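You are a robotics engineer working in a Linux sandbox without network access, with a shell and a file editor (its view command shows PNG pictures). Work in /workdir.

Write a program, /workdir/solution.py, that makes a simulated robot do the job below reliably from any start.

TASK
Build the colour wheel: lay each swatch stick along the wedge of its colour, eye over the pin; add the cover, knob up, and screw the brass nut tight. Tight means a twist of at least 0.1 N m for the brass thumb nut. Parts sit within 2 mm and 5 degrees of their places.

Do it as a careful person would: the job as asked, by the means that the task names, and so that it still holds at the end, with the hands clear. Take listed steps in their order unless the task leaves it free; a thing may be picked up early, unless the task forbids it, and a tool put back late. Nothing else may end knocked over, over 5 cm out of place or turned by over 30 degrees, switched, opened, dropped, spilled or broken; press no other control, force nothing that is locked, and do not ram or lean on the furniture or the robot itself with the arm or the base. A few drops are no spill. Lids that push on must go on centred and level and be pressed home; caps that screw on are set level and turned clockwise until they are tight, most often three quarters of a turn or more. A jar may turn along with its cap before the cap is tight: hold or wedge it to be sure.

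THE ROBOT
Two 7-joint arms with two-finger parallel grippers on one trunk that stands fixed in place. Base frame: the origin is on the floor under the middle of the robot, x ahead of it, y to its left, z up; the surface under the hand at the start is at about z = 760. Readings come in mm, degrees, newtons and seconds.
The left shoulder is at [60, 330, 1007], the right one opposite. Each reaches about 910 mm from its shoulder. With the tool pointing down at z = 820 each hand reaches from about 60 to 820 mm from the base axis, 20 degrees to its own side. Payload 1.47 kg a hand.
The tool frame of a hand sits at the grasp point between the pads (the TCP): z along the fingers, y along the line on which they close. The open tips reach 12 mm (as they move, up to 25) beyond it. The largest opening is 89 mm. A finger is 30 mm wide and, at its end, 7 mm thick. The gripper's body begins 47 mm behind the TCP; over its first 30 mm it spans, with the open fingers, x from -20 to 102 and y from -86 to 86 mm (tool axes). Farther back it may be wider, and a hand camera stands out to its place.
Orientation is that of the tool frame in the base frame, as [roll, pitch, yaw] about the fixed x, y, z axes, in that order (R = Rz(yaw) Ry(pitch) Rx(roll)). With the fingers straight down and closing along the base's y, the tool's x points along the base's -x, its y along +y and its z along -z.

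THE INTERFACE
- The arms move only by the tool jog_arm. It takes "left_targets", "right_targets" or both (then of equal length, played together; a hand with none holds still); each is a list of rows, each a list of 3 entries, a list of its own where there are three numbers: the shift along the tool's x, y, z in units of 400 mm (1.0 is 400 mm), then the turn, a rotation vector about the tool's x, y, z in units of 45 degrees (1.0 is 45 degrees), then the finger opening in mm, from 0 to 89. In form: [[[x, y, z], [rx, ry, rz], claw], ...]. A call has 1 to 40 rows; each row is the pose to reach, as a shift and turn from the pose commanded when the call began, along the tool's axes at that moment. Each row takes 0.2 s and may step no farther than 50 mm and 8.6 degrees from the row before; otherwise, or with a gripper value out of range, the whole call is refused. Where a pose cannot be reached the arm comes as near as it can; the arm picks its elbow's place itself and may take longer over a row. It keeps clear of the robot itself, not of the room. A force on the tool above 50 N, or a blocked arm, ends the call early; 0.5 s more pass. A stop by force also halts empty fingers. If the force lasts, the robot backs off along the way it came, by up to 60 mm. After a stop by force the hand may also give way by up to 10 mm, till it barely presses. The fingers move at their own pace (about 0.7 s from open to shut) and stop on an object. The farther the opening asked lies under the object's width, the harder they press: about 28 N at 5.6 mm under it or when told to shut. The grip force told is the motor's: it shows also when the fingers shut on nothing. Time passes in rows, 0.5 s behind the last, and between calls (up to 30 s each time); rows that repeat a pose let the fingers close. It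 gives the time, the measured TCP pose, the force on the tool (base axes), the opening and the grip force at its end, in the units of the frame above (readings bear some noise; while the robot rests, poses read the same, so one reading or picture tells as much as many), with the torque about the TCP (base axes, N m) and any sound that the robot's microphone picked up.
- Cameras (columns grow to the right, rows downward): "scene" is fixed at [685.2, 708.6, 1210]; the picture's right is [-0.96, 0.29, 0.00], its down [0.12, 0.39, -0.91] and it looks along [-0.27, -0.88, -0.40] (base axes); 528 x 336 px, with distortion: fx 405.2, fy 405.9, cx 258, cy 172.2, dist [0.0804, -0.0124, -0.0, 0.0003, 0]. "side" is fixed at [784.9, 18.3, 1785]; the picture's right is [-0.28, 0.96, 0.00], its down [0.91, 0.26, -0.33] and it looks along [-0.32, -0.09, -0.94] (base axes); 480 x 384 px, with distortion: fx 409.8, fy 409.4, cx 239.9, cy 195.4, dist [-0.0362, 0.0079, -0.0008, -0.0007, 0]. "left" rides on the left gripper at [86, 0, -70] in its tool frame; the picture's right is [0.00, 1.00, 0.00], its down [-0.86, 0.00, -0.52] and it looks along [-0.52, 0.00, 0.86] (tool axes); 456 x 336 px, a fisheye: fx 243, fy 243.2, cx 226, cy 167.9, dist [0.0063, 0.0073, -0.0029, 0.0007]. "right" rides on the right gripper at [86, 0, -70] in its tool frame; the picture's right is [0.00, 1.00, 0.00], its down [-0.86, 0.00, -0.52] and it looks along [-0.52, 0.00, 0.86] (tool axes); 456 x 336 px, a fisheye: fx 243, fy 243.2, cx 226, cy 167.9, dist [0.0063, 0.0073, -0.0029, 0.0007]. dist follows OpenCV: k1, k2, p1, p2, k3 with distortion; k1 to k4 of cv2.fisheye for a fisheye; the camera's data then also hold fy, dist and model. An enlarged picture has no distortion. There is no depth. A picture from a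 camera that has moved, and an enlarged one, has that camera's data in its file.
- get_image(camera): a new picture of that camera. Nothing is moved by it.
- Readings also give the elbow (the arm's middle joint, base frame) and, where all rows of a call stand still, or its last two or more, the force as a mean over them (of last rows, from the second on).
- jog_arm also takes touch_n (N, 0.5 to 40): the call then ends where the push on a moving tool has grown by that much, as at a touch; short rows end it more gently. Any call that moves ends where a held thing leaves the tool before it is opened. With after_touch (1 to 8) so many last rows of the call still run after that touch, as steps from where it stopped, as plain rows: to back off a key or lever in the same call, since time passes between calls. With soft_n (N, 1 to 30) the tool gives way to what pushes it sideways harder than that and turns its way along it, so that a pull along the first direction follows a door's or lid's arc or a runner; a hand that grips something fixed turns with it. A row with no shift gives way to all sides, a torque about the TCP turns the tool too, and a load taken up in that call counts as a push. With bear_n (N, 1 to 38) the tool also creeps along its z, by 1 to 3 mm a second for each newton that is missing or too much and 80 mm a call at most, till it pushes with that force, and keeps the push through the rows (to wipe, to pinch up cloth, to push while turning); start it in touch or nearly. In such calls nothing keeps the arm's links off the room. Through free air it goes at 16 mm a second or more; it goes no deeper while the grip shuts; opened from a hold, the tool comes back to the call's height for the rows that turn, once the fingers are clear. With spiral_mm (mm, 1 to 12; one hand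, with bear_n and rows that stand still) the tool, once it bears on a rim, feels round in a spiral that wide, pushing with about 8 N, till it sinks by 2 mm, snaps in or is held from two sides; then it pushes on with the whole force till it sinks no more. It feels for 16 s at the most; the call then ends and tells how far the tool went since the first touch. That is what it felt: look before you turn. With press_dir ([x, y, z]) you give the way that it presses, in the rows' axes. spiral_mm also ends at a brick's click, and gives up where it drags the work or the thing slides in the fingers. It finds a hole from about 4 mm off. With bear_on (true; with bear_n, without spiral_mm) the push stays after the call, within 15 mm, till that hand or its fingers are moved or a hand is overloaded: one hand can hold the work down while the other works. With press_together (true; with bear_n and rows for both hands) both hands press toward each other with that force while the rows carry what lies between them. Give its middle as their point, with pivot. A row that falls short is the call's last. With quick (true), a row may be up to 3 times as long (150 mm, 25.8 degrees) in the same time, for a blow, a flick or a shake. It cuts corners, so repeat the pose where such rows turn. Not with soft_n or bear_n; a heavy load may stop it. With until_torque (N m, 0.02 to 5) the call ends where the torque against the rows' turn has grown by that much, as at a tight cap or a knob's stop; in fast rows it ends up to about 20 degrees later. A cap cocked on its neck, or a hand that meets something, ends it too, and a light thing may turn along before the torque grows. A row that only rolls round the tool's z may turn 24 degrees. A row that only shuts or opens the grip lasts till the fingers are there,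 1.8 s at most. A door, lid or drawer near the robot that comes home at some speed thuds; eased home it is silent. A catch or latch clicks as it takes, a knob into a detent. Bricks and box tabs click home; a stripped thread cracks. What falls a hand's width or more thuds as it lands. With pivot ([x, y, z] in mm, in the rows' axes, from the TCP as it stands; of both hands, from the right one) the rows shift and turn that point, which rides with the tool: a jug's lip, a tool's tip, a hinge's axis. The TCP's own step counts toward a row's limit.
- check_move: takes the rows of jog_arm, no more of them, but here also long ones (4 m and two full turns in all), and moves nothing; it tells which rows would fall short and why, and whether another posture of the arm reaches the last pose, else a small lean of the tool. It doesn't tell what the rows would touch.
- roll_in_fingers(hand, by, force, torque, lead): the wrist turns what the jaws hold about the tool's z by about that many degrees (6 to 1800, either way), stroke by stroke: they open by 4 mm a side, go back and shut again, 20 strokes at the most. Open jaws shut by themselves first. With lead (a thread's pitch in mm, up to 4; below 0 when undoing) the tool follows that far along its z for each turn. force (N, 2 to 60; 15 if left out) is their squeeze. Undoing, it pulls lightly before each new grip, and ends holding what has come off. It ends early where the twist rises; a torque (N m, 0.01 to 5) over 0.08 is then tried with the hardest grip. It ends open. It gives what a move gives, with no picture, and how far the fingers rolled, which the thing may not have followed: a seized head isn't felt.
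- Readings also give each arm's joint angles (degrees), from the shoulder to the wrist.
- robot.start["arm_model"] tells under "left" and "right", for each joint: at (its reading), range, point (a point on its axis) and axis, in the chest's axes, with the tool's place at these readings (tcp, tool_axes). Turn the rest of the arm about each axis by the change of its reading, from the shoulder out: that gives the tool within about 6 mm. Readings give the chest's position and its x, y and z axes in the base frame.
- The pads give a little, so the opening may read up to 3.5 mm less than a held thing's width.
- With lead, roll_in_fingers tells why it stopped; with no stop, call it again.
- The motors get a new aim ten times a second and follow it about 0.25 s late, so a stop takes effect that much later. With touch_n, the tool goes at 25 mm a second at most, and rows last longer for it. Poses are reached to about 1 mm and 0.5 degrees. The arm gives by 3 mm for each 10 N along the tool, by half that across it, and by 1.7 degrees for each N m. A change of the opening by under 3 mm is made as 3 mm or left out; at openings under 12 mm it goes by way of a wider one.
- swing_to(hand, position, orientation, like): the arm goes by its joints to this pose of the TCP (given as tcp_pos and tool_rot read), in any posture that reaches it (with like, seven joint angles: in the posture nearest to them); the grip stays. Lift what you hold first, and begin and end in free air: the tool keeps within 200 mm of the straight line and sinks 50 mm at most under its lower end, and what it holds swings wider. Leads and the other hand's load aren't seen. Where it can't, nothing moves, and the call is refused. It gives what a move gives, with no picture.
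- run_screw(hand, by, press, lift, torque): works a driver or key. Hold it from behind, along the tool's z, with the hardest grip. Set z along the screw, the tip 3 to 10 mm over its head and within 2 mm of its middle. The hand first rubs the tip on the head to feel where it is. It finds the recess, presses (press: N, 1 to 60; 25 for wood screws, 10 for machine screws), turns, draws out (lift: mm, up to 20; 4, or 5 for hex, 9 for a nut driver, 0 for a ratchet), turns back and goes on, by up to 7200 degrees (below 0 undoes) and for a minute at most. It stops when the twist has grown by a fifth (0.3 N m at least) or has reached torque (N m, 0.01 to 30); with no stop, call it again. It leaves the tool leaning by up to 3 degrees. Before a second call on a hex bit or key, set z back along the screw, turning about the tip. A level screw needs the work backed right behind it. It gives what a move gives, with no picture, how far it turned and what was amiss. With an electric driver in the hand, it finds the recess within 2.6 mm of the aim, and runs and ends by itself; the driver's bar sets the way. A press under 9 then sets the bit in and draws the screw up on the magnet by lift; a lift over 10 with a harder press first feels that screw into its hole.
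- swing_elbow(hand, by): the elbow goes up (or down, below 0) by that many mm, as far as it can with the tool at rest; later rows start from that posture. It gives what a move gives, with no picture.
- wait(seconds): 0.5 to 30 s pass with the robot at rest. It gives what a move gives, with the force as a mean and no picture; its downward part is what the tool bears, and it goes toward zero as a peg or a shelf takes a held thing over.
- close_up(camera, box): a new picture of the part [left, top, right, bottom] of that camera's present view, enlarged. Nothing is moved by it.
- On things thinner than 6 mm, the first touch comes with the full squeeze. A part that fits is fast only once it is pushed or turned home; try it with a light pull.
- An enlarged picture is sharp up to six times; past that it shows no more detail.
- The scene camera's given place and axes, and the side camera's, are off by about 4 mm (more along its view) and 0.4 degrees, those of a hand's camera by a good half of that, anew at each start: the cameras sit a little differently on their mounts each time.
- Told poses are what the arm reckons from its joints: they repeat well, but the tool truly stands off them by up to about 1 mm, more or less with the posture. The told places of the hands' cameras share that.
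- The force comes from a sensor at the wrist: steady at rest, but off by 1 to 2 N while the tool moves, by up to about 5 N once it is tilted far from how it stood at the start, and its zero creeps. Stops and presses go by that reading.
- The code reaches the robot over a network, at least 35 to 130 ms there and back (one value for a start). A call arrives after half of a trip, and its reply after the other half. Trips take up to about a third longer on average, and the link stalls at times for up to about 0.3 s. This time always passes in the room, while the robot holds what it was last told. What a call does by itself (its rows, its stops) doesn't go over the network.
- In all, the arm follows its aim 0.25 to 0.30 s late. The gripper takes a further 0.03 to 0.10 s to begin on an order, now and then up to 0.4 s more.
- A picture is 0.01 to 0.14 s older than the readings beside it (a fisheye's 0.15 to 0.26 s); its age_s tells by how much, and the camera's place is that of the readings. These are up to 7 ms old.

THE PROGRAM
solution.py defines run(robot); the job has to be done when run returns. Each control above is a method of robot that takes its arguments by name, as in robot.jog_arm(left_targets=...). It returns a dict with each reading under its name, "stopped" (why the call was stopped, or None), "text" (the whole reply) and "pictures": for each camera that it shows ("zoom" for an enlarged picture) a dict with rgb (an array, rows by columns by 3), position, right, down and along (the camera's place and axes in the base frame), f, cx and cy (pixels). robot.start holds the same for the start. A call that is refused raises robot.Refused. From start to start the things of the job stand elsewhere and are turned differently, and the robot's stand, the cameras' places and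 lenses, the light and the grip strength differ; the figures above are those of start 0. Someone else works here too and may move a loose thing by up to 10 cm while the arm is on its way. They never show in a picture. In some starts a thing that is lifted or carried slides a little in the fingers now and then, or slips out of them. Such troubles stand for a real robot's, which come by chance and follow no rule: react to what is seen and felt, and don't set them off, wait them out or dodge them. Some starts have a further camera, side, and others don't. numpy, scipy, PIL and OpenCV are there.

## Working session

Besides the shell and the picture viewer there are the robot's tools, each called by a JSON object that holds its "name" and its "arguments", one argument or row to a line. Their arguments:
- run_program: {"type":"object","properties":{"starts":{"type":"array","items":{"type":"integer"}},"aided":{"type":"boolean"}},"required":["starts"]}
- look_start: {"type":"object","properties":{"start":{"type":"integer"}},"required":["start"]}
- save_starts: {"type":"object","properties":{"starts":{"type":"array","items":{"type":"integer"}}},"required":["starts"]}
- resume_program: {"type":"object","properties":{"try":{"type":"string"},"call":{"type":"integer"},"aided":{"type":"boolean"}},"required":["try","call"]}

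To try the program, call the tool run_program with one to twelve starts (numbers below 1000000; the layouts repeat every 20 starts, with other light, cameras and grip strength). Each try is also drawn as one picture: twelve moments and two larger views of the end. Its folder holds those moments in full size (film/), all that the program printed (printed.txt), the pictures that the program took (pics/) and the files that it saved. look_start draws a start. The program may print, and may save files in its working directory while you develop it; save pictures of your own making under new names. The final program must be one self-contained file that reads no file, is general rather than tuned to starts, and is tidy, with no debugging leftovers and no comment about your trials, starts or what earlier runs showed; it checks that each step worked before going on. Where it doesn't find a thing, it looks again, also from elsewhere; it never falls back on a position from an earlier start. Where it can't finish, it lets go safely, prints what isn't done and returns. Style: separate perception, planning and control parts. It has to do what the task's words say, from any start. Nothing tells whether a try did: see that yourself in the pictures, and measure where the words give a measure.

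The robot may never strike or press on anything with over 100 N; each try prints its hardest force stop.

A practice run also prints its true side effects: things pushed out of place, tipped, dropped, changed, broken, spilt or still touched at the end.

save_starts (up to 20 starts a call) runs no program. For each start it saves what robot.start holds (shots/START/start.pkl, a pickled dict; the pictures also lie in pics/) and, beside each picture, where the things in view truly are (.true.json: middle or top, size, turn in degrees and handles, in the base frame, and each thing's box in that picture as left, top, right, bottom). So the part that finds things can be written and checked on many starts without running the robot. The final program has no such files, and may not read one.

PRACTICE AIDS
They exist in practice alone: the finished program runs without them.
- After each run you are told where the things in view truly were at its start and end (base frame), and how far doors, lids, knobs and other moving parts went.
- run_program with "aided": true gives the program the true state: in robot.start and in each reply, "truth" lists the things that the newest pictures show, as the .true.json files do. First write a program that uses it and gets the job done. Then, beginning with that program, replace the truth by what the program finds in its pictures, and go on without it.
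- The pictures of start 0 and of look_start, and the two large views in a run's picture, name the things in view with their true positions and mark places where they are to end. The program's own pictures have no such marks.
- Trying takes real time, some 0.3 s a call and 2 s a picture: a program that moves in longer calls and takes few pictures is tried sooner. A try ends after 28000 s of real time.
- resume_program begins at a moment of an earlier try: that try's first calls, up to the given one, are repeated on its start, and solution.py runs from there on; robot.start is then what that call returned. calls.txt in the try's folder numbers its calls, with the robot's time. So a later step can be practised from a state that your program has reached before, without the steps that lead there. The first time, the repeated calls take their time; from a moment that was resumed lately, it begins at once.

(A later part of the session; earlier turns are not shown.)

```bash
cd /workdir; cat src/d_planning.py src/e_control.py
```

```text
# ======================================================================================
# Planning
# ======================================================================================

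SIDES = ("right", "left")
CARRY_Z = 827.0


@dataclass
class Pick:
    """A way to take a part that lies at a pose.

    The grasp is the tool's pose in the part's frame. The fingers go down open till they reach
    it or touch something; they may stop short of it by the margin.
    """
    side: str
    part: np.ndarray
    grasp: np.ndarray
    opening: float
    margin: float
    cost: float

    @property
    def tool(self):
        return self.part @ self.grasp


# ---- Reach ---------------------------------------------------------------------------

def outward(side, point):
    return heading(np.asarray(point)[:3] - SHOULDERS[side])


def nearest_side(point):
    return min(SIDES, key=lambda side: np.linalg.norm((SHOULDERS[side] - point[:3])[:2]))


def roll_of(side, tool):
    """How far the hand's camera is turned from pointing away from the shoulder."""
    wrist = apply(tool, (0, 0, -247))
    return wrap(heading(tool[:3, 1]) + 90 - outward(side, wrist))


def lean_of(tool):
    """How far the fingertips are swung toward the camera's side."""
    return np.degrees(np.arctan2(tool[2, 0], -tool[2, 2]))


def slack_of(side, tool):
    """How far the arm is from being fully stretched."""
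    wrist = apply(tool, (0, 0, -247)) - SHOULDERS[side]
    along = wrist @ tool[:3, 2]
    return 645 - np.hypot(along, np.linalg.norm(wrist - along * tool[:3, 2]) - 76)


def in_reach(side, tool, roll=105, slack=8):
    return (abs(roll_of(side, tool)) <= roll
            and min(slack_of(side, tool), slack_of(side, shift(z=55) @ tool)) >= slack)


# ---- Poses and paths in free air -----------------------------------------------------

def finger_corners(tool, opening):
    tip = fingertip_reach(opening)
    return apply(tool, [(x, y, tip) for x in (-15, 15) for y in (-opening / 2 - 7.5, opening / 2 + 7.5)])


def raised_to(tool, height):
    """The tool pose lifted, where needed, till its fingertips are at this height."""
    return shift(z=max(0.0, height - finger_corners(tool, 28)[:, 2].min())) @ tool


def viewing_pose(side, point, height, lean=20.0, offset=(0, 0, 0)):
    """Tool pose with the camera over a point and off by an offset, or as near as the arm reaches."""
    yaw = outward(side, point)
    for back in range(0, 400, 10):
        tool = tool_pose((0, 0, 0), yaw, min(lean + back / 4, max(lean, 32)))
        eye = np.asarray(point) + offset + [0, 0, height] - back * direction(yaw)
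        tool[:3, 3] = eye - tool[:3, :3] @ CAMERA_MOUNT[:3, 3]
        if slack_of(side, tool) > 12:
            break
    return tool


def survey_pose(x, y, height=1180.0):
    tool = tool_pose((0, 0, 0), 0, 15)
    return shift(*((x, y, height) - tool[:3, :3] @ CAMERA_MOUNT[:3, 3])) @ tool


def parking_pose(side):
    position = (440, 560 if side == "left" else -580, 1020)
    return tool_pose(position, outward(side, position), 0)


def path_through(poses, pace, swing):
    """Poses in even steps of at most pace mm and swing degrees, from the first on through the rest."""
    path = []
    for start, end in zip(poses, poses[1:]):
        step = untwist(inverse(start) @ end)
        count = int(max(1, np.ceil(np.linalg.norm(step[:3]) / pace), np.ceil(np.linalg.norm(step[3:]) / swing)))
        path += [start @ twist(step * k / count) for k in range(1, count + 1)]
    return path


def route(side, start, target, height):
    """Waypoints up to a safe height, across without winding up the wrist, and down to the target."""
    first, last = raised_to(start, height), raised_to(target, height)
    if abs(roll_of(side, last) - roll_of(side, first)) < 130:
        return [first, last, target]
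    middle = (first[:3, 3] + last[:3, 3]) / 2
    return [first, raised_to(tool_pose(middle, outward(side, middle), 15), height), last, target]


# ---- Grasps --------------------------------------------------------------------------

def pinch(tip, yaw, lean, width):
    """Tool pose with the middle of its fingertips at a point, once they are shut on this width."""
    return tool_pose(tip, yaw, lean) @ shift(z=-fingertip_reach(width))


def round_grasp(height, yaw, lean, width):
    """Grasp of an upright round thing with the fingers' low corner at this height.

    A leaning hand takes it nearer to that corner, so as to cover more of it.
    """
    corner = flat_pose((0, 0, height), yaw) @ turn("y", -lean) @ shift(min(9.0, 0.4 * lean))
    rise = (15 - min(9.0, 0.4 * lean)) * np.sin(np.radians(lean))
    return pinch(corner[:3, 3] + [0, 0, rise], yaw, lean, width)


def crowding(tool, opening, obstacles):
    """How deep the open fingers would sink into the obstacles, which are points on their tops."""
    x, y, z = apply(inverse(tool), obstacles).T
    beside, depth = np.abs(y) - opening / 2, fingertip_reach(opening) - z
    by_tips = depth[(np.abs(x) < 16) & (beside < 8.5)]
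    by_knuckles = depth[(np.abs(x) < 17) & (beside < 25)] - 17
    return max(by_tips.max(initial=-99), by_knuckles.max(initial=-99))


def with_tries(picks, tried):
    """The picks, the best first; those like tool poses tried before count as worse."""
    for pick in picks:
        pick.cost += sum(160 for tool in tried if np.all(np.less(gap(tool, pick.tool), (5, 5))))
    return sorted(picks, key=lambda pick: pick.cost)


# ---- Sticks --------------------------------------------------------------------------

def lies_on_rails(stick):
    return tilt_of(stick) < 3 and abs(apply(stick, STICK.middle)[2] - RAIL_Z - 2) < 2


def stick_grasps(stick):
    """Tool poses on a stick, each with how much deeper it feels for the ground, and its cost.

    On the rails, the head has room under it. Elsewhere the fingers' low corner goes down to
    the stick's underside, a little beyond the spot that they pinch.
    """
    if lies_on_rails(stick):
        yield stick @ pinch((55.5, 0, -2.0), 180, 15, STICK.width), 0.0, 0.0
        yield stick @ pinch((55.5, 0, -1.5), 180, 22, STICK.width), 0.0, 60.0
    styles = ((0, 19), (0, 28), (0, 5), (6, 15), (12, 7.5), (18, 5), (25, 3.4))
    for spot, facing, (lean, beyond) in itertools.product((57, 24, 0), (180, 0), styles):
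        yaw, probe = heading(stick[:3, 0]) + facing, 1.0 if lean else 3.0
        corner = apply(stick, (spot, 0, 0)) - beyond * direction(yaw) - [0, 0, 1.7 + probe]
        tool = pinch(corner, yaw, lean, STICK.width) @ shift(15)
        yield tool, probe, 150 + 3 * lean + abs(spot - 40) / 2 + (40 if beyond == 28 or (lean, beyond) == (0, 5) else 0)


def stick_picks(stick, obstacles, tried):
    """All ways to take a stick, the best first."""
    obstacles = obstacles[np.linalg.norm(obstacles - apply(stick, STICK.middle), axis=1) < 100]
    picks = []
    for tool, probe, cost in stick_grasps(stick):
        for opening, extra in ((STICK.opening, 0), (20, 40)):
            sunk = crowding(tool, opening, obstacles) - probe
            if sunk < 1.5:
                cost += extra + 50 * max(0.0, sunk)
                picks += [Pick(side, stick, inverse(stick) @ tool, opening, probe + 2, cost)
                          for side in SIDES if in_reach(side, tool, roll=145)]
                break
    return with_tries(picks, tried)


def suits_seat(grasp):
    """Whether a hand that holds a stick like this sees its eye and keeps clear of the wheel."""
    return (grasp[0, 0] < -0.7 and lean_of(grasp) > -15 and grasp[0, 3] > 25
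            and crowding(seat_of(np.eye(4), "red") @ grasp, STICK.width, WHEEL_TOP) < -0.4)


def laying_cost(pick, seat):
    tool = seat @ pick.grasp
    return pick.cost + abs(roll_of(pick.side, tool)) / 2 if in_reach(pick.side, tool, roll=100) else np.inf


def next_stick(wheel, picks, busy_side):
    """The colour to lay next and how to take it; None if no wedge of these sticks is within reach.

    The picks are listed by colour, and all suit the seat.
    """
    options = [(laying_cost(pick, seat_of(wheel, colour)) + 200 * (pick.side != busy_side), colour, pick)
               for colour in picks for pick in picks[colour]]
    cost, colour, pick = min(options, key=lambda option: option[0], default=(np.inf, None, None))
    return (colour, pick) if np.isfinite(cost) else None


def best_wheel_turn(wheel, picks):
    """The turn of the wheel that brings most wedges of these sticks within easy reach, if any."""
    def worth(angle):
        total = 0.0
        for colour in picks:
            seats = [seat_of(wheel @ turn("z", angle + error), colour) for error in (-5, 5)]
            cost = max(min((laying_cost(pick, seat) for pick in picks[colour]), default=np.inf) for seat in seats)
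            total += 1 / (1 + cost / 300)
        return total

    worths = {angle: worth(angle) for angle in range(-170, 181, 10)}
    angle = max(worths, key=lambda angle: worths[angle] * (1 - abs(angle) / 4000))
    return angle if worths[angle] > 0 else None


def can_lay(wheel, side, grasp, margin=0.0):
    """Whether this hand reaches a stick's seat once the wedge is turned toward it."""
    facing = flat_pose(wheel[:3, 3], outward(side, wheel[:3, 3]) + 180) @ shift(PIN_CIRCLE, 0, 2)
    return in_reach(side, facing @ grasp, slack=20 + margin)


# ---- The wheel -----------------------------------------------------------------------

def screwing_sides(wheel, slack=8):
    """The hands that can stand upright over the post, the nearer one first."""
    tool = tool_pose(apply(wheel, (0, 0, 50)), 0)
    return sorted((side for side in SIDES if slack_of(side, tool) >= slack), key=lambda side: -slack_of(side, tool))


def wheel_suits(wheel, picks, margin=0.0):
    """Whether the nut can be screwed here, and each stick that can be taken laid."""
    return bool(screwing_sides(wheel, 8 + margin)) and all(
        any(can_lay(wheel, pick.side, pick.grasp, margin) for pick in ways) for ways in picks.values() if ways)


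def free_wheel_place(wheel, room_at, suits):
    """The nearest place on the bare table that suits and that the wheel can be slid to, if any."""
    steps = patch(range(-180, 181, 5), range(-180, 181, 5), 0)
    paths = wheel[:3, 3] + steps[:, None] * np.linspace(0, 1, 12)[:, None]
    room = room_at(paths)
    steps = steps[(room.min(axis=1) >= WHEEL_RADIUS + 1) & (room[:, -1] >= WHEEL_RADIUS + 3)]
    costs = np.linalg.norm(steps, axis=1) - np.minimum(room_at(wheel[:3, 3] + steps), 90)
    return next((shift(*step) @ wheel for step in steps[np.argsort(costs)] if suits(shift(*step) @ wheel)), None)


def wheel_pick(wheel, target, lowest, width):
    """How to take the wheel by its post, with the fingers above the given height over its plate."""
    angle = wrap(heading(target[:3, 0]) - heading(wheel[:3, 0]))
    for lean in range(0, 41, 5):
        for side in sorted(SIDES, key=lambda side: side != nearest_side(wheel[:3, 3])):
            yaw = outward(side, wheel[:3, 3]) - angle / 2 - heading(wheel[:3, 0])
            grasp = round_grasp(lowest, yaw, lean, width)
            if all(in_reach(side, pose @ grasp, slack=4) for pose in (wheel, target)):
                return Pick(side, wheel, grasp, width + 16, 3.0, lean)
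    return None


# ---- The cover and the nut -----------------------------------------------------------

def round_picks(kind, part, obstacles, room_at, tried):
    """All ways to take the cover by its knob or the nut by its rim, the best first."""
    middle = apply(part, kind.middle)
    obstacles = obstacles[np.linalg.norm(obstacles - middle, axis=1) < 80]
    on_table = kind is NUT and lowest_point(part) < BOARD_Z - 4 and not 6 < tilt_of(part) < 80
    poses = [part, part @ NUT_FLIP] if kind is NUT and tilt_of(part) > 45 else [part]
    picks = []
    for pose, yaw, lean in itertools.product(poses, range(0, 360, 10), range(0, 96 if kind is NUT else 46, 5)):
        posture = pose @ tool_pose((0, 0, 0), yaw, lean)
        if not -6 < lean_of(posture) < 48 or abs(posture[2, 1]) > 0.35:
            continue
        for shallow, grasp in enumerate(round_grasps(kind, yaw, lean)):
            tool = pose @ grasp
            corners = finger_corners(tool, kind.opening)
            floor = TABLE_Z if on_table and has_room(corners, room_at) else BOARD_Z
            if corners[:, 2].min() >= floor + 1 and crowding(tool, kind.opening, obstacles) < -0.5:
                cost = lean + abs(lean_of(tool)) / 4 + 3 * shallow + 40 * abs(tool[2, 1])
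                picks += [Pick(side, pose, grasp, kind.opening, 3.0, cost + abs(roll_of(side, tool)) / 8)
                          for side in SIDES if in_reach(side, tool, roll=130)]
                break
    return with_tries(picks, tried)


def round_grasps(kind, yaw, lean):
    """Grasps of the cover's knob or the nut's rim from one direction, the deepest first."""
    if kind is COVER:
        return [round_grasp(COVER_DISC + 1.2, yaw, lean, kind.width)]
    middle = pinch(kind.middle, yaw, lean, kind.width) @ shift(min(9.0, 0.4 * lean, 9.0 - (lean - 45) / 5))
    least = 3 * np.sin(np.radians(lean)) - 1.6
    return [middle @ shift(z=depth) for depth in np.arange(4.5, least, -1.0)]


def lowest_point(nut):
    tilt = np.radians(tilt_of(nut))
    return apply(nut, NUT.middle)[2] - NUT_HEIGHT / 2 * abs(np.cos(tilt)) - NUT_RADIUS * np.sin(tilt)


def has_room(corners, room_at):
    """Whether the table is bare under both fingers."""
    shares = np.linspace(0, 1, 7)[:, None]
    return all(room_at(corners[k] + shares * (corners[k + 2] - corners[k])).min() >= 4 for k in (0, 1))


def post_target(pick, seat):
    """The pose on the seat to which the hand can bring a round part; None if it cannot."""
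    target = flat_pose(seat[:3, 3], outward(pick.side, seat[:3, 3]) - heading(pick.grasp[:3, 1]) - 90)
    reached = lean_of(pick.grasp) < 46 and in_reach(pick.side, shift(z=20) @ target @ pick.grasp)
    return target if reached else None


def upright_on(seat, part):
    """The part's pose on a seat's axis, reached with the least turning."""
    return seat @ turn("z", heading((inverse(seat) @ part)[:3, 0]))


# ---- Setting things aside ------------------------------------------------------------

def aside_pose(kind, pick, takers, wheel, room_at):
    """Tool pose that sets a part on the bare table, where one of the takers can take it from above.

    Where the hand cannot lean far enough to hold it level, it is left to tip over by itself.
    """
    lean = lean_of(pick.grasp)
    grasp = turned_about(np.eye(4), kind.middle, make_pose(rotation=Rotation.from_rotvec(
        (np.clip(lean, 0, 45) - lean) * pick.grasp[:3, 1], degrees=True).as_matrix())) @ pick.grasp
    places = patch(range(400, 860, 15), range(-760, 600, 15), TABLE_Z - kind.underside)
    clearance = kind.radius + 22
    free = (room_at(places) >= clearance) & (np.linalg.norm(places - wheel[:3, 3], axis=1) > HEADS_RADIUS + clearance)
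    distances = np.linalg.norm(places - pick.part[:3, 3], axis=1) + np.linalg.norm(places - wheel[:3, 3], axis=1)
    for place in places[free][np.argsort(distances[free])]:
        for taker, roll in itertools.product(takers, (0, 40, -40, 80, -80)):
            yaw = outward(taker, place) + roll
            if not in_reach(taker, pinch(place - 24 * direction(yaw), yaw, 0, kind.width), slack=25):
                continue
            for part_yaw in [yaw + 180] if kind is STICK else [yaw - heading(grasp[:3, 1]) - 90]:
                tool = flat_pose(place, part_yaw) @ shift(-kind.middle[0]) @ grasp
                if in_reach(pick.side, tool, roll=115):
                    return tool
    return None


# ======================================================================================
# Control
# ======================================================================================

class Setback(Exception):
    """A step went wrong; a fresh look at the table may show how to go on."""


class Arm:
    """One arm with its gripper and its camera."""
    EASY_JOINTS = [0, 20, 0, 100, 0, 60, 0]

    def __init__(self, robot, side):
        self.robot, self.side = robot, side
        self.lens = robot.start["pictures"][side]
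        self.mount, self.calibrated = CAMERA_MOUNT, False
        self.opening = 89.0
        self.read(robot.start)

    def read(self, reply):
        def reading(name):
            return np.array(reply[f"{self.side}_{name}"], float)

        rotation = Rotation.from_euler("xyz", reading("tool_rot"), degrees=True).as_matrix()
        self.pose = make_pose(reading("tcp_pos"), rotation)
        self.width, self.joints = float(reading("width")), reading("joint angles")
        self.force, self.torque = reading("wrist_force"), reading("ft_torque")
        return reply

    # ---- Moving ----------------------------------------------------------------------

    def rows(self, poses):
        steps = (untwist(inverse(self.pose) @ pose) for pose in poses)
        return {f"{self.side}_targets": [[(step[:3] / 400).tolist(), (step[3:] / 45).tolist(), self.opening]
                                         for step in steps]}

    def move(self, *targets, opening=None, pace=40.0, swing=7.5, rest=2, **options):
        """Goes through the targets in straight lines; gives why the move was cut short, or None."""
        if opening is not None:
            self.opening = float(opening)
        path = path_through([self.pose, *targets], pace, swing)
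        path += path[-1:] * rest
        while path:
            reply = self.read(self.robot.jog_arm(**self.rows(path[:40]), **options))
            if reply["stopped"]:
                return reply["stopped"]
            if np.any(np.greater(gap(self.pose, path[:40][-1]), (6, 4))):
                return "the pose is out of reach"
            path = path[40:] and path_through([self.pose, path[40]], pace, swing) + path[41:]
        return None

    def go(self, *targets, **options):
        """A move through free air, which nothing should stop."""
        stopped = self.move(*targets, **options)
        if stopped:
            raise Setback(f"the {self.side} arm was stopped: {stopped}")

    def travel(self, target, height=850.0, **options):
        self.go(*route(self.side, self.pose, target, height), **options)

    def lower(self, *targets, force):
        """Goes slowly toward the last target till it touches; gives how far above it the hand stopped."""
        self.move(*targets, pace=4.0, rest=1, touch_n=force)
        return self.pose[2, 3] - targets[-1][2, 3]

    def set_fingers(self, opening):
        self.move(self.pose, opening=opening, rest=3)

    def centre_wrist(self):
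        self.move(self.pose @ turn("z", -self.joints[6] / 2), self.pose @ turn("z", -self.joints[6]), swing=15)

    def is_wound_up(self):
        """Whether the joints have drifted toward the ends of their ranges."""
        return np.abs(self.joints[[0, 2, 4]]).max() > 125 or self.joints[1] < -15

    def unwind(self, target):
        """Goes to the target, high in free air, with the joints in the middle of their ranges."""
        orientation = Rotation.from_matrix(target[:3, :3]).as_euler("xyz", degrees=True)
        joints = [outward(self.side, target[:3, 3]), *self.EASY_JOINTS[1:]]
        self.read(self.robot.swing_to(hand=self.side, position=target[:3, 3].tolist(),
                                      orientation=orientation.tolist(), like=joints))

    # ---- Looking ---------------------------------------------------------------------

    def picture(self, box):
        return self.robot.close_up(camera=self.side, box=[int(edge) for edge in box])["pictures"]["zoom"]

    def look_wide(self):
        return View(self.picture((96, 0, 356, 205)), self.pose, self.mount, self.width)

    def look(self, point, radius):
        """An enlarged view of what lies within a radius round a point."""
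        local = apply(inverse(self.pose @ self.mount), point)
        off_axis = np.arctan2(np.hypot(*local[:2]), local[2])
        middle = (self.lens["cx"], self.lens["cy"]) + self.lens["f"] * off_axis * unit(local[:2])
        half = np.clip(self.lens["f"] * np.arctan(radius / np.linalg.norm(local)), 30, 140)
        middle = np.clip(middle, half, np.array(self.lens["rgb"].shape[1::-1]) - half)
        return View(self.picture((*(middle - half), *(middle + half))), self.pose, self.mount, self.width)

    def calibrate(self):
        """Measures the camera's mount against the fingers, with the table behind them."""
        self.set_fingers(50)
        mount, support = calibrate_mount(self.picture((146, 165, 306, 275)), self.width)
        if support > 0.6:
            self.mount, self.calibrated = mount, True
```

```bash
cd /workdir; cat src/f_job.py
```

```text
# ======================================================================================
# The job
# ======================================================================================

@dataclass(eq=False)
class LooseStick:
    pose: np.ndarray
    shades: list = field(default_factory=list)


class Job:
    """Looks, plans and acts, step by step, and keeps track of how far the work has come."""
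    SURVEYS = ({"left": [(660, 300), (660, 30)], "right": [(660, -200), (660, -480)]},
               {"left": [(560, 400), (560, 100), (740, 100), (740, 400)],
                "right": [(740, -450), (720, -150), (560, -150), (560, -450)]})
    MAX_SETBACKS = 14

    def __init__(self, robot):
        self.robot = robot
        self.arms = {side: Arm(robot, side) for side in SIDES}
        self.arm = self.arms["right"]
        self.views, self.sticks, self.wheel, self.first_heading = [], [], None, None
        self.laid, self.cover_on, self.nut_on, self.tight = set(), False, False, False
        self.way_back = None
        self.wheel_moves = 0

    def run(self):
        self.prepare()
        for setbacks in range(self.MAX_SETBACKS):
            try:
                self.survey(thorough=False)
                self.lay_sticks()
                self.add_cover()
                self.add_nut()
                self.screw_nut()
                return
            except (Setback, self.robot.Refused) as setback:
                print(f"Setback: {setback}")
                self.let_go()

    def undone(self):
        steps = [(f"the {colour} stick is not laid", colour in self.laid) for colour in COLOURS]
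        steps += [("the cover is not on", self.cover_on), ("the nut is not tight", self.tight)]
        return [text for text, done in steps if not done]

    # ---- Hands -----------------------------------------------------------------------

    def prepare(self):
        for side, arm in self.arms.items():
            arm.unwind(parking_pose(side))
        for side in SIDES:
            arm = self.use(side)
            for x in (760, 700, 620):
                arm.travel(viewing_pose(side, (x + 60, SHOULDERS[side][1], TABLE_Z), 300, lean=35))
                if arm.calibrate():
                    break

    def use(self, side):
        """Takes up one arm and puts the other out of its way."""
        if self.arm.side != side:
            self.park(self.arm)
            self.arm = self.arms[side]
        return self.arm

    def park(self, arm):
        if gap(arm.pose, parking_pose(arm.side))[0] > 10:
            arm.travel(parking_pose(arm.side), height=900)

    def let_go(self):
        """Puts what the hand holds back where it was taken, opens the fingers and lifts the hand."""
        arm, way_back, self.way_back = self.arm, self.way_back, None
        if way_back is not None and arm.width > 10:
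            above = shift(z=15) @ way_back
            if not arm.move(*route(arm.side, arm.pose, above, CARRY_Z), pace=25):
                arm.lower(way_back, force=6)
        if arm.opening < arm.width:
            arm.set_fingers(min(arm.width + 13, 89))
        arm.move(raised_to(arm.pose, 870))

    def stand_clear(self):
        self.let_go()
        self.park(self.arm)

    # ---- Looking ---------------------------------------------------------------------

    def survey(self, thorough):
        """Looks over the table for the wheel and the loose sticks, and at what is in place."""
        self.views = []
        for side in sorted(SIDES, key=lambda side: side != self.arm.side):
            arm = self.use(side)
            for place in self.SURVEYS[thorough][side]:
                arm.travel(survey_pose(*place), opening=89)
                self.views.append(arm.look_wide())
        wheels = [fit for fit in map(find_wheel, self.views) if fit]
        if not wheels:
            if thorough:
                raise Setback("the wheel is not in sight")
            return self.survey(thorough=True)
        self.wheel = max(wheels, key=lambda fit: fit.support * fit.count).pose
        if self.first_heading is None:
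            self.first_heading = heading(self.wheel[:3, 0])
        elif not self.cover_on:
            self.inspect_sticks()
        if len(self.laid) < len(COLOURS):
            self.list_sticks()
            if len(self.sticks) + len(self.laid) < len(COLOURS) and not thorough:
                self.survey(thorough=True)

    def list_sticks(self):
        seats = [seat_of(self.wheel, colour) for colour in self.laid]
        sightings = [(fit, view) for view in self.views for fit in find_sticks(view)]
        self.sticks = []
        for fit, view in sorted(sightings, key=lambda sighting: -sighting[0].support):
            shade = head_colour(view, fit.pose)
            if shade is None or any(same_stick(fit.pose, seat) for seat in seats):
                continue
            known = next((stick for stick in self.sticks if same_stick(fit.pose, stick.pose)), None)
            if known:
                known.shades.append(shade)
            else:
                self.sticks.append(LooseStick(fit.pose, [shade]))

    def named_sticks(self):
        """The loose sticks by colour, each with how sure its name is."""
        missing = [colour for colour in COLOURS if colour not in self.laid]
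        if not self.sticks:
            return {}
        named = name_sticks([stick.shades for stick in self.sticks], missing)
        return {colour: (self.sticks[index], margin) for colour, (index, margin) in named.items()}

    def see_wheel(self, view):
        """Updates the wheel's pose from a close view."""
        fit = fit_wheel(view, self.wheel) or find_wheel(view)
        if not fit or gap(fit.pose, self.wheel)[0] > 25:
            raise Setback("the wheel is not where it was")
        self.wheel = fit.pose
        return fit.pose

    def inspect_sticks(self):
        """Looks at the whole wheel from above and notes which sticks lie in their places."""
        arm = self.use(nearest_side(self.wheel[:3, 3]))
        self.laid = set()
        for aside in (0, 45):
            arm.travel(viewing_pose(arm.side, self.wheel[:3, 3], 230, lean=28, aside=aside), opening=89)
            view = arm.look(self.wheel[:3, 3], 92)
            wheel = self.see_wheel(view)
            self.laid |= {colour for colour in COLOURS if is_seated(view, wheel, colour)}
            if len(self.laid) == len(COLOURS):
                break

    def find_round(self, kind):
        """Finds the cover or the nut and measures how it lies."""
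        for thorough in (None, False, True):
            if thorough is not None:
                self.survey(thorough)
            places = sorted((place for view in self.views for place in round_candidates(view, kind)),
                            key=lambda place: -place[0])
            tried = []
            for _, middle in places:
                if len(tried) < 4 and all(np.linalg.norm(middle - other) > 15 for other in tried):
                    tried.append(middle)
                    fit = self.measure_round(kind, middle)
                    if fit:
                        return fit.pose
        raise Setback(f"the {kind.name} is not in sight")

    def measure_round(self, kind, middle):
        arm = self.use(nearest_side(middle))
        views = []
        for aside in (-45, 45):
            arm.travel(viewing_pose(arm.side, middle, 215, lean=25, aside=aside), opening=89, height=860)
            views.append(arm.look(middle, kind.radius + 22))
            if not fit_round(views[-1:], kind, middle):
                return None
        return fit_round(views, kind, middle)

    # ---- Taking and setting down -----------------------------------------------------

    def take(self, kind, part, grasp):
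        """Shuts the fingers on a part, lifts it and checks that it is held."""
        arm, tool = self.arm, part @ grasp
        arm.go(shift(z=14) @ tool, opening=kind.opening, rest=0)
        deeper = 4.0 if kind is STICK and lies_on_flat(part) else 0.0
        if arm.lower(shift(z=-deeper) @ tool, force=4) > 3 + deeper:
            raise Setback(f"the fingers met something beside the {kind.name}")
        self.way_back = arm.pose
        arm.set_fingers(0)
        self.check_grip(kind)
        arm.go(raised_to(arm.pose, CARRY_Z), pace=15, rest=0)
        self.check_grip(kind)
        return inverse(self.way_back) @ part

    def check_grip(self, kind):
        if abs(self.arm.width - kind.width) > 3:
            raise Setback(f"the {kind.name} is not in the fingers")

    def line_up(self, kind, held, seat_on, clearance):
        """Steers the held part over its seat; gives the tool pose that seats it and its pose in the hand."""
        arm = self.arm
        for _ in range(5):
            self.check_grip(kind)
            part = arm.pose @ held
            view = arm.look(apply(part, (14, 0, 0)), 44) if kind is STICK else arm.look(part[:3, 3], 62)
            wheel = self.see_wheel(view)
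            fit = fit_held(view, kind, held)
            if not fit:
                raise Setback(f"the {kind.name} cannot be made out in the fingers")
            held = inverse(arm.pose) @ fit.pose
            seated = seat_on(wheel, fit.pose) @ inverse(held)
            hover = shift(z=clearance) @ seated
            if not in_reach(arm.side, seated, roll=125, slack=0) or tilt_of(seated @ turn("x", 180)) > 50:
                raise Setback(f"the {kind.name} has shifted too far in the fingers")
            distance, angle = gap(arm.pose @ held, hover @ held)
            if distance < 1.0 and angle < 1.5:
                return seated, held
            level = shift(z=max(0.0, arm.pose[2, 3] - hover[2, 3])) @ hover
            arm.go(level, hover, pace=15)
        raise Setback(f"the {kind.name} does not settle over its place")

    def release(self, kind, rise):
        self.arm.set_fingers(kind.opening)
        self.way_back = None
        self.arm.go(shift(z=rise) @ self.arm.pose, pace=15)

    # ---- The wheel -------------------------------------------------------------------

    def move_wheel(self, target):
        """Takes the wheel by its post, eases it off the table and sets it down as asked."""
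        self.wheel_moves += 1
        lowest, width = (COVER_HEIGHT + 5.5, 6.0) if self.cover_on else (11.5, 6.0)
        transfer = wheel_transfer(levelled(self.wheel), target, lowest, NUT.width if self.nut_on else width)
        if not transfer or self.wheel_moves > 24:
            raise Setback("the wheel cannot be moved")
        arm, opening = self.use(transfer.side), NUT.opening if self.nut_on else 24
        arm.travel(shift(z=55) @ levelled(self.wheel) @ transfer.grasp, opening=opening)
        wheel = levelled(self.see_wheel(arm.look(self.wheel[:3, 3], 75)))
        tool = wheel @ transfer.grasp
        arm.go(shift(z=26) @ tool, rest=0)
        if arm.lower(tool, force=5) > 3:
            raise Setback("the fingers met something beside the post")
        arm.set_fingers(0)
        if not 3 < arm.width < (29 if self.nut_on else 9):
            raise Setback("the post is not in the fingers")
        motion = flat_pose((*target[:2, 3], wheel[2, 3]), heading(target[:3, 0])) @ inverse(wheel)
        start, lift = arm.pose, shift(z=0 if self.nut_on else 5)
        arm.go(lift @ start, lift @ start, lift @ motion @ start, lift @ motion @ start, motion @ start, pace=4, swing=6)
        arm.set_fingers(opening)
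        arm.go(shift(z=55) @ arm.pose)
        self.wheel = motion @ wheel
        self.see_wheel(arm.look(self.wheel[:3, 3], 75))

    def turn_wheel(self, angle):
        self.move_wheel(levelled(self.wheel) @ turn("z", np.clip(angle, -170, 170)))

    def bring_wheel(self, suits):
        """Slides the wheel to the nearest free place that suits."""
        self.survey(thorough=False)
        vacated = [(self.wheel[:3, 3], WHEEL_RADIUS + 11)]
        vacated += [(apply(seat_of(self.wheel, colour), (u, 0, 0)), 17) for colour in self.laid for u in (52, 66)]
        target = free_wheel_place(levelled(self.wheel), TableMap(self.views).room(vacated), suits)
        if target is None:
            raise Setback("there is no place for the wheel within reach")
        self.move_wheel(target)

    # ---- The sticks ------------------------------------------------------------------

    def lay_sticks(self):
        if self.cover_on:
            return
        while len(self.laid) < len(COLOURS):
            poses = {colour: stick.pose for colour, (stick, _) in self.named_sticks().items()}
            if not poses:
                raise Setback("a stick is not in sight")
            choice = next_stick(self.wheel, poses, self.arm.side)
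            if choice:
                self.lay_stick(*choice)
            elif not wheel_suits(self.wheel, poses.values()):
                self.bring_wheel(lambda wheel: wheel_suits(wheel, poses.values(), margin=12))
            else:
                angle = best_wheel_turn(levelled(self.wheel), poses)
                if angle is None:
                    raise Setback("a stick lies out of reach")
                self.turn_wheel(angle)
        if not screwing_sides(self.wheel):
            self.bring_wheel(lambda wheel: screwing_sides(wheel, 20))
        while abs(wrap(self.first_heading - heading(self.wheel[:3, 0]))) > 10:
            self.turn_wheel(wrap(self.first_heading - heading(self.wheel[:3, 0])))
        self.inspect_sticks()
        if len(self.laid) < len(COLOURS):
            raise Setback("a stick has come out of its place")

    def lay_stick(self, colour, transfer):
        arm, stick = self.use(transfer.side), self.named_sticks()[colour][0]
        expected = stick.pose
        arm.travel(shift(z=45) @ stick.pose @ transfer.grasp, opening=STICK.opening, height=CARRY_Z)
        self.see_stick(stick)
        if not self.confirm_colour(colour, stick):
            return
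        if lies_on_flat(stick.pose) != lies_on_flat(expected) or gap(stick.pose, expected)[0] > 10:
            return
        held = self.take(STICK, stick.pose, transfer.grasp)
        self.sticks.remove(stick)
        arm.travel(raised_to(transfer.target @ inverse(held), CARRY_Z), height=CARRY_Z, pace=30)
        for _ in range(3):
            seated, held = self.line_up(STICK, held, lambda wheel, part: seat_of(wheel, colour), clearance=10.5)
            arm.lower(shift(z=10) @ seated, shift(z=-0.5) @ seated, force=4)
            view = arm.look(apply(arm.pose @ held, (14, 0, 0)), 44)
            if is_seated(view, self.see_wheel(view), colour):
                break
            arm.go(shift(z=16) @ seated, pace=10)
        else:
            raise Setback(f"the {colour} stick does not go over its pin")
        self.release(STICK, rise=45)
        view = arm.look(apply(seat_of(self.wheel, colour), (22, 0, 0)), 58)
        if not is_seated(view, self.see_wheel(view), colour):
            raise Setback(f"the {colour} stick did not stay in its place")
        self.laid.add(colour)

    def see_stick(self, stick):
        """Updates a loose stick's pose and colour from where the hand is."""
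        view = self.arm.look(apply(stick.pose, STICK.middle), 56)
        fit = fit_stick(view, stick.pose)
        if not fit or fit.support < 0.7:
            near = [fit for fit in find_sticks(view) if gap(fit.pose, stick.pose)[0] < 20]
            fit = max(near, key=lambda fit: fit.support, default=fit)
        if not fit:
            raise Setback("a stick is not where it was")
        stick.pose = fit.pose
        shade = head_colour(view, fit.pose)
        if shade is not None:
            stick.shades.append(shade)

    def confirm_colour(self, colour, stick):
        """Whether the stick has this colour; in doubt, it is looked at from other angles."""
        arm, start = self.arm, self.arm.pose
        for aside in (60, -60):
            if self.named_sticks().get(colour, (None, 0))[1] > 45 or len(stick.shades) > 5:
                break
            arm.go(viewing_pose(arm.side, apply(stick.pose, (58, 0, 0)), 200, aside=aside))
            self.see_stick(stick)
        if gap(arm.pose, start)[0] > 5:
            arm.go(start)
            self.see_stick(stick)
        return self.named_sticks().get(colour, (None, 0))[0] is stick

    # ---- The cover and the nut -------------------------------------------------------

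    def fetch_round(self, kind, height):
        """Takes the cover or the nut and brings it over the post; gives its pose in the hand."""
        part = self.find_round(kind)
        room_at = TableMap(self.views).room([(part[:3, 3], kind.radius + 4)])
        transfers = round_transfers(kind, part, levelled(self.wheel) @ shift(z=height), room_at)
        if not transfers:
            raise Setback(f"no hand can bring the {kind.name} to the wheel")
        transfer = transfers[0]
        arm = self.use(transfer.side)
        arm.travel(shift(z=45) @ part @ transfer.grasp, opening=kind.opening)
        view = arm.look(apply(part, kind.middle), kind.radius + 12)
        fit = fit_part(kind.edges, [view], part, (4, 4, 1, 1, 1, 0.01))
        if fit.support < 0.5:
            raise Setback(f"the {kind.name} is not where it was")
        held = self.take(kind, fit.pose, transfer.grasp)
        arm.travel(raised_to(shift(z=POST_HEIGHT + 5 - height) @ transfer.target @ inverse(held), CARRY_Z - 5),
                   height=CARRY_Z, pace=30)
        return held

    def height_on_post(self, view, kind, heights):
        """How far above the plate the cover or the nut sits level on the post; None if it does not."""
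        wheel = self.see_wheel(view)
        guesses = [wheel @ shift(z=height) for height in heights]
        fit = best_fit(kind.edges, [view], guesses, (1, 1, 3, 3, 3, 0.01), reaches=(2, 1, 0.6, 0.6))
        place = inverse(wheel) @ fit.pose
        level = fit.support > 0.45 and np.hypot(*place[:2, 3]) < 2 and tilt_of(place) < 8
        return place[2, 3] if level else None

    def add_cover(self):
        if self.cover_on:
            return
        held, arm = self.fetch_round(COVER, STICK_THICKNESS), self.arm
        for _ in range(3):
            seated, held = self.line_up(
                COVER, held, lambda wheel, part: upright_on(wheel @ shift(z=STICK_THICKNESS), part), clearance=32)
            if arm.lower(shift(z=31) @ seated, shift(z=-1) @ seated, force=7) < 18:
                break
            arm.go(shift(z=33) @ seated, pace=10)
        else:
            raise Setback("the cover does not go over the post")
        self.release(COVER, rise=50)
        height = self.height_on_post(arm.look(self.wheel[:3, 3], 70), COVER, (4, 7, 10))
        if height is None or height > STICK_THICKNESS + 2:
            raise Setback("the cover does not lie on the sticks")
        self.cover_on = True

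    def add_nut(self):
        if self.nut_on:
            return
        held, arm = self.fetch_round(NUT, 28), self.arm
        for _ in range(3):
            seated, held = self.line_up(
                NUT, held, lambda wheel, part: upright_on(wheel @ shift(z=27), part), clearance=9)
            if arm.lower(shift(z=8) @ seated, seated, force=4) < 4:
                break
            arm.go(shift(z=10) @ seated, pace=10)
        else:
            raise Setback("the nut does not go on the post")
        self.release(NUT, rise=45)
        if self.height_on_post(arm.look(self.wheel[:3, 3], 70), NUT, (26, 29, 32)) is None:
            raise Setback("the nut does not sit on the post")
        self.nut_on = True

    def screw_nut(self):
        if not screwing_sides(self.wheel, 4):
            self.bring_wheel(lambda wheel: screwing_sides(wheel, 20))
        arm = self.use(max(SIDES, key=lambda side: slack_of(side, tool_pose(apply(self.wheel, (0, 0, 50)), 0))))
        for _ in range(8):
            yaw = outward(arm.side, self.wheel[:3, 3]) - heading(self.wheel[:3, 0])
            arm.travel(levelled(self.wheel) @ round_grasp(62, yaw, 0, NUT.width), opening=NUT.opening, height=835)
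            height = self.height_on_post(arm.look(self.wheel[:3, 3], 70), NUT, (23, 26, 29))
            if height is None:
                self.nut_on = False
                raise Setback("the nut is not on the post")
            if self.tight:
                return
            tool = levelled(self.wheel) @ round_grasp(height + 3, yaw, 0, NUT.width)
            arm.go(shift(z=14) @ tool, rest=0)
            if arm.lower(tool, force=5) > 3:
                raise Setback("the fingers met something beside the nut")
            if height > STICK_THICKNESS + COVER_HEIGHT + 0.7 or self.twist_nut(6) < 0.04:
                arm.read(self.robot.roll_in_fingers(hand=arm.side, by=1080, force=15, torque=0.15, lead=1))
            self.tight = self.twist_nut(30) >= 0.15
        raise Setback("the nut does not come tight")

    def twist_nut(self, most):
        """Turns the nut in small steps, by at most so many degrees; gives the twist that it bore."""
        arm, twists = self.arm, [0.0]
        arm.set_fingers(NUT.opening)
        unloaded = arm.torque[2]
        arm.set_fingers(0)
        self.check_grip(NUT)
        for _ in range(most // 2):
            arm.go(arm.pose @ turn("z", 2))
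            twists.append(arm.torque[2] - unloaded)
            if min(twists[-2:]) >= 0.18:
                break
        arm.set_fingers(NUT.opening)
        return max(map(min, zip(twists, twists[1:])))


def run(robot):
    job = Job(robot)
    job.run()
    job.stand_clear()
    for text in job.undone():
        print(f"Not done: {text}.")
```

```bash
cd /workdir; cat dev/build.sh dev/trace.py dev/sum.sh dev/shim.py dev/lib.py dev/e1.py dev/t13.py; ls runs; nproc; free -g
```

```text
#!/bin/bash
cd /workdir; cat src/[a-f]_*.py > final.py
if [ "$1" = final ]; then cp final.py solution.py; else cat final.py dev/trace.py $@ > solution.py; fi
python -m pyflakes final.py 2>/dev/null; python -c "import ast;ast.parse(open('solution.py').read())"; wc -l solution.py


# ---- development tracing (not part of the final program) ----
import pickle, time, traceback
_LOG = []
_T = {}
def _P(*a): print(*[np.round(x, 2) if isinstance(x, (np.ndarray, float, np.floating)) else x for x in a], file=_F, flush=True)
_F = open('trace.txt', 'w')
class _Robot:
    def __init__(s, r): s.r = r; s.start = r.start; s.Refused = r.Refused; s.n = 0
    def __getattr__(s, name):
        def call(**k):
            s.n += 1
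            rep = getattr(s.r, name)(**k)
            if rep.get('truth'): _T.update({t['name']: t for t in rep['truth']})
            if name not in ('close_up', 'get_image'):
                ex = [l for l in rep['text'].split('\n') if l and not l.startswith(('left_', 'right_', 'chest', 'clock', 'left joints', 'right joints'))]
                if ex or rep.get('stopped'): _P('   #%d' % s.n, name, ' | '.join(ex)[:300])
            return rep
        return call
def _wrap(owner, name, show):
    f = owner[name] if isinstance(owner, dict) else getattr(owner, name)
    def g(*a, **k):
        r = f(*a, **k)
        try: show(r, *a, **k)
        except Exception as e: _P('trace error', name, repr(e))
        return r
    if isinstance(owner, dict): owner[name] = g
    else: setattr(owner, name, g)
def _enter(name, show=lambda *a, **k: ''):
    f = getattr(Job, name)
    def g(self, *a, **k):
        _P('#%d' % self.robot.n, name, show(*a, **k))
        try: return f(self, *a, **k)
        except Setback as e: _P('   SETBACK in', name, e); raise
    setattr(Job, name, g)
def _keep(v, arm, *a):
    v.index = len(_LOG)
    _LOG.append(dict(call=arm.robot.n, side=arm.side, pic=dict(rgb=v.image.astype(np.uint8), f=v.focal, cx=v.centre[0], cy=v.centre[1]), tool=v.tool, mount=arm.mount, width=v.opening, truth=dict(_T), fits=[]))
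def _fit(tag):
    def show(r, v, *a):
        v = v[0] if isinstance(v, list) else v
        kind = next((x.name for x in a if isinstance(x, Kind)), tag)
        if r: _LOG[v.index]['fits'].append((kind, r.pose))
        if r and tag == 'held':
            d = untwist(inverse(v.tool @ a[1]) @ r.pose); _P('     v%d held' % v.index, 'sup', r.support, r.count, 'd', d)
        elif r and (v.is_close(r.pose[:3, 3]) or tag == 'wheel'): _P('     v%d' % v.index, kind, 'sup', r.support, r.count, r.pose[:3, 3], 'yaw', heading(r.pose[:3, 0]), 'tilt', tilt_of(r.pose))
        elif not r and tag != 'stick': _P('     v%d' % v.index, kind, 'NONE')
    return show
_wrap(Arm, 'look', _keep); _wrap(Arm, 'look_wide', _keep)
_G = globals()
_wrap(_G, 'fit_wheel', _fit('wheel')); _wrap(_G, 'fit_stick', _fit('stick')); _wrap(_G, 'fit_held', _fit('held')); _wrap(_G, 'fit_round', _fit('round'))
_wrap(_G, 'is_seated', lambda r, v, w, c: _P('     v%d seated' % v.index, c, r) if not r or v.scale(w[:3, 3]) > 2.9 else None)
_wrap(_G, 'calibrate_mount', lambda r, *a: _P('   mount', r[0][:3, 3], r[1]))
_wrap(Arm, 'lower', lambda r, arm, *a, **k: _P('     lower left', r, 'F', arm.force))
_wrap(Arm, 'set_fingers', lambda r, arm, o: _P('     grip', arm.width, 'F', arm.force) if o == 0 else None)
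_wrap(Job, 'height_on_post', lambda r, job, v, kind, h: _P('     v%d height' % v.index, kind.name, r))
_wrap(Job, 'list_sticks', lambda r, job: _P('   sticks', len(job.sticks), {c: (*np.round(s.pose[:2, 3]).astype(int).tolist(), int(m)) for c, (s, m) in job.named_sticks().items()}))
_enter('survey', lambda thorough: thorough); _enter('lay_stick', lambda c, t: f'{c} {t.side} cost {t.cost:.0f}')
_enter('move_wheel', lambda t: f'{t[:2, 3].round()} {heading(t[:3, 0]):.0f}')
_enter('take', lambda k, p, g: f'{k.name} lean {tilt_of(g @ turn("x", 180)):.0f} tip {apply(g, (0, 0, 25)).round(1)}')
for _n in ('add_cover', 'add_nut', 'screw_nut', 'let_go', 'inspect_sticks', 'bring_wheel'): _enter(_n)
_wrap(Job, 'twist_nut', lambda r, job, most: _P('     twist', most, r, 'F', job.arm.force, _brief('brass thumb nut'), _brief('colour wheel base')))
def _brief(n):
    t = _T.get(n); return t and (t.get('centre'), t.get('yaw'), t.get('tilt'))
_wrap(Job, 'let_go', lambda r, job: _P('     hand', job.arm.side, apply(job.arm.pose, (0, 0, 25)), 'yaw', heading(job.arm.pose[:3, 0])))
def _odd(r, job, thorough):
    _P('   truth odd', {n.split()[0 if 'swatch' in n else -1]: _brief(n) for n, t in _T.items() if ('swatch' in n or 'cover' in n or 'nut' in n or 'base' in n) and 'centre' in t and not ('swatch' in n and t['tilt'] < 2 and t['centre'][2] in (778, 782))})
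_wrap(Job, 'survey', _odd)
Job.MAX_SETBACKS = 5
_run = run
def run(robot):
    t0 = time.time()
    try: _run(_Robot(robot))
    except Exception: traceback.print_exc(); traceback.print_exc(file=_F)
    finally:
        _P('END real', time.time() - t0, 'cpu', time.process_time()); pickle.dump(_LOG, open('log.pkl', 'wb'))
#!/bin/bash
# brief trace: odd events with some context
for d in runs/$1_start${2:-*}; do echo "== $d"; grep -E -B${3:-0} 'SETBACK in (lay_stick|add_|screw|move_wheel|survey|bring|inspect)|stopped|fall short|out of reach|twist |trace error|truth odd|rolled' $d/trace.txt | cut -c1-${4:-230} | awk '!s[$0]++' | head -${5:-30}; done

def _fresh(robot):
    pics = {}
    for c in ('left', 'right'):
        r = robot.get_image(camera=c); pics[c] = r['pictures'][c]
    st = dict(robot.start); st.update(robot.wait(seconds=0.5)); st['pictures'] = pics
    R = _Robot(robot); R.start = st
    return R
def _see(R, *names):
    R.get_image(camera='scene'); return [_brief(n) for n in names]
import sys,glob,pickle
sys.path.insert(0,'dev')
exec(''.join(open(f).read() for f in sorted(glob.glob('src/[a-f]_*.py'))))
from sheet import *
np.set_printoptions(precision=2,suppress=True,linewidth=170)
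def draw(view,items,k=2,crop=None):
    im=cv2.resize(np.clip(view.image,0,255).astype(np.uint8),None,fx=k,fy=k,interpolation=cv2.INTER_CUBIC)
    for model,pose,*c in items:
        e=model(apply(inverse(pose),view.eye)); w=apply(pose,e.points)
        for p,s in zip(view.project(w),view.shows(w)):
            q=((p+0.5)*k-0.5)*16
            if abs(q).max()<1e6: cv2.circle(im,(int(q[0]),int(q[1])),20,(c[0] if c else (0,255,0)) if s else (255,0,255),-1,cv2.LINE_AA,4)
    if crop is not None:
        c=(view.project(np.array(crop[0],float))*k).astype(int); h=int(crop[1]*view.scale(np.array(crop[0],float))*k)
        im=cv2.getRectSubPix(im,(2*h,2*h),(float(c[0]),float(c[1])))
    return im
def tr(T,name):
    t=T[name]; return t
def true_wheel(T):
    t=T['colour wheel base']; return flat_pose((t['centre'][0],t['centre'][1],780),t['yaw']+90)
def true_stick(T,c):
    t=T[c+' swatch stick']; return flat_pose(t['centre'],t['yaw'])@shift(-33)
MM=pickle.load(open('tmp/mounts.pkl','rb'))
def V(s,e): return View(e['pic'],e['pose'],MM[s,e['side']],e['width'])
def load(run,start='*'):
    L=pickle.load(open(glob.glob(f'runs/{run:03d}_start{start}/log.pkl')[0],'rb')); return L
def W(e): return View(e['pic'],e['tool'],e['mount'],e['width'])
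MODELS=dict(stick=stick_edges,cover=cover_edges,nut=nut_edges,wheel=wheel_edges)
def show(L,idx,cols=3,size=420,fits=True):
    ims=[draw(W(L[i]),[(MODELS[k],p) for k,p in L[i]['fits']] if fits else [],k=1) for i in idx]
    sheet(ims,cols,size,labels=[f'v{i} #{L[i]["call"]}' for i in idx])
def run(robot):
    R = _fresh(robot); A = Arm(R, 'right'); A.opening = 38
    N = ('brass thumb nut', 'colour wheel base')
    print(_see(R, *N), A.pose[:3, 3].round(1))
    for k in range(3):
        r = A.read(R.roll_in_fingers(hand='right', by=360, force=15, torque=0.3, lead=1))
        print([l for l in r['text'].split('\n') if l.startswith(('fingers', 'strokes', 'stopped', 'right_joint', 'right_finger'))], _see(R, *N))
    j7 = r['right_joint angles'][6]
    A.move(A.pose @ turn('z', 100 - j7))
    r = A.read(R.jog_arm(right_targets=[[[0,0,0],[0,0,0],0]]*4)); A.opening = 0
    print('grip', r['right_finger_force'], r['right_width'], r['right_joint angles'], A.torque)
    out = []
    for k in range(40):
        A.move(A.pose @ turn('z', -3), rest=0); out.append(round(float(A.torque[2]), 2))
        if k % 5 == 4: print(k, out, _see(R, *N)[0][1]); out = []
    for k in range(50):
        A.move(A.pose @ turn('z', 3), rest=0); out.append(round(float(A.torque[2]), 2))
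        if k % 5 == 4: print(k, out, _see(R, *N)[0][1]); out = []
    A.set_fingers(38)
exec(open('dev/lib.py').read())
import time
LAY=pickle.load(open('tmp/lay.pkl','rb'))
for s,T in LAY.items():
    t0=time.time(); W=true_wheel(T); P={c:true_stick(T,c) for c in COLOURS if c+' swatch stick' in T}; side='right'; seq=[]
    while P:
        ch=next_stick(W,P,side)
        if ch: side=ch[1].side; seq.append(side[0]+('*' if ch[1].cost>=60 else '')); del P[ch[0]]
        elif not wheel_suits(W,P.values()): seq.append('MOVE'); W=shift(-25,-12)@W
        else:
            a=best_wheel_turn(W,P); seq.append(f'[{a}]')
            if a is None: break
            W=W@turn('z',a)
    print(s,''.join(seq),round(time.time()-t0,1))
for side in SIDES:
    print(slack_of(side,parking_pose(side)),roll_of(side,parking_pose(side)),[[round(slack_of(side,survey_pose(*p))) for p in S[side]] for S in Job.SURVEYS])
002_start1
003_start0
004_start0
005_start0
006_start0
007_start0
008_start0
009_start0
010_start0
011_start0
012_start1
012_start10
012_start13
012_start15
012_start18
012_start19
012_start2
012_start3
012_start4
012_start5
012_start8
012_start9
013_start1
014_start1
015_start0
015_start2
015_start3
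015_start4
015_start5
015_start6
016_start0
016_start2
016_start3
016_start4
016_start5
016_start6
017_start3
2
               total        used        free      shared  buff/cache   available
Mem:               3           0           3           0           0           3
Swap:              0           0           0
```

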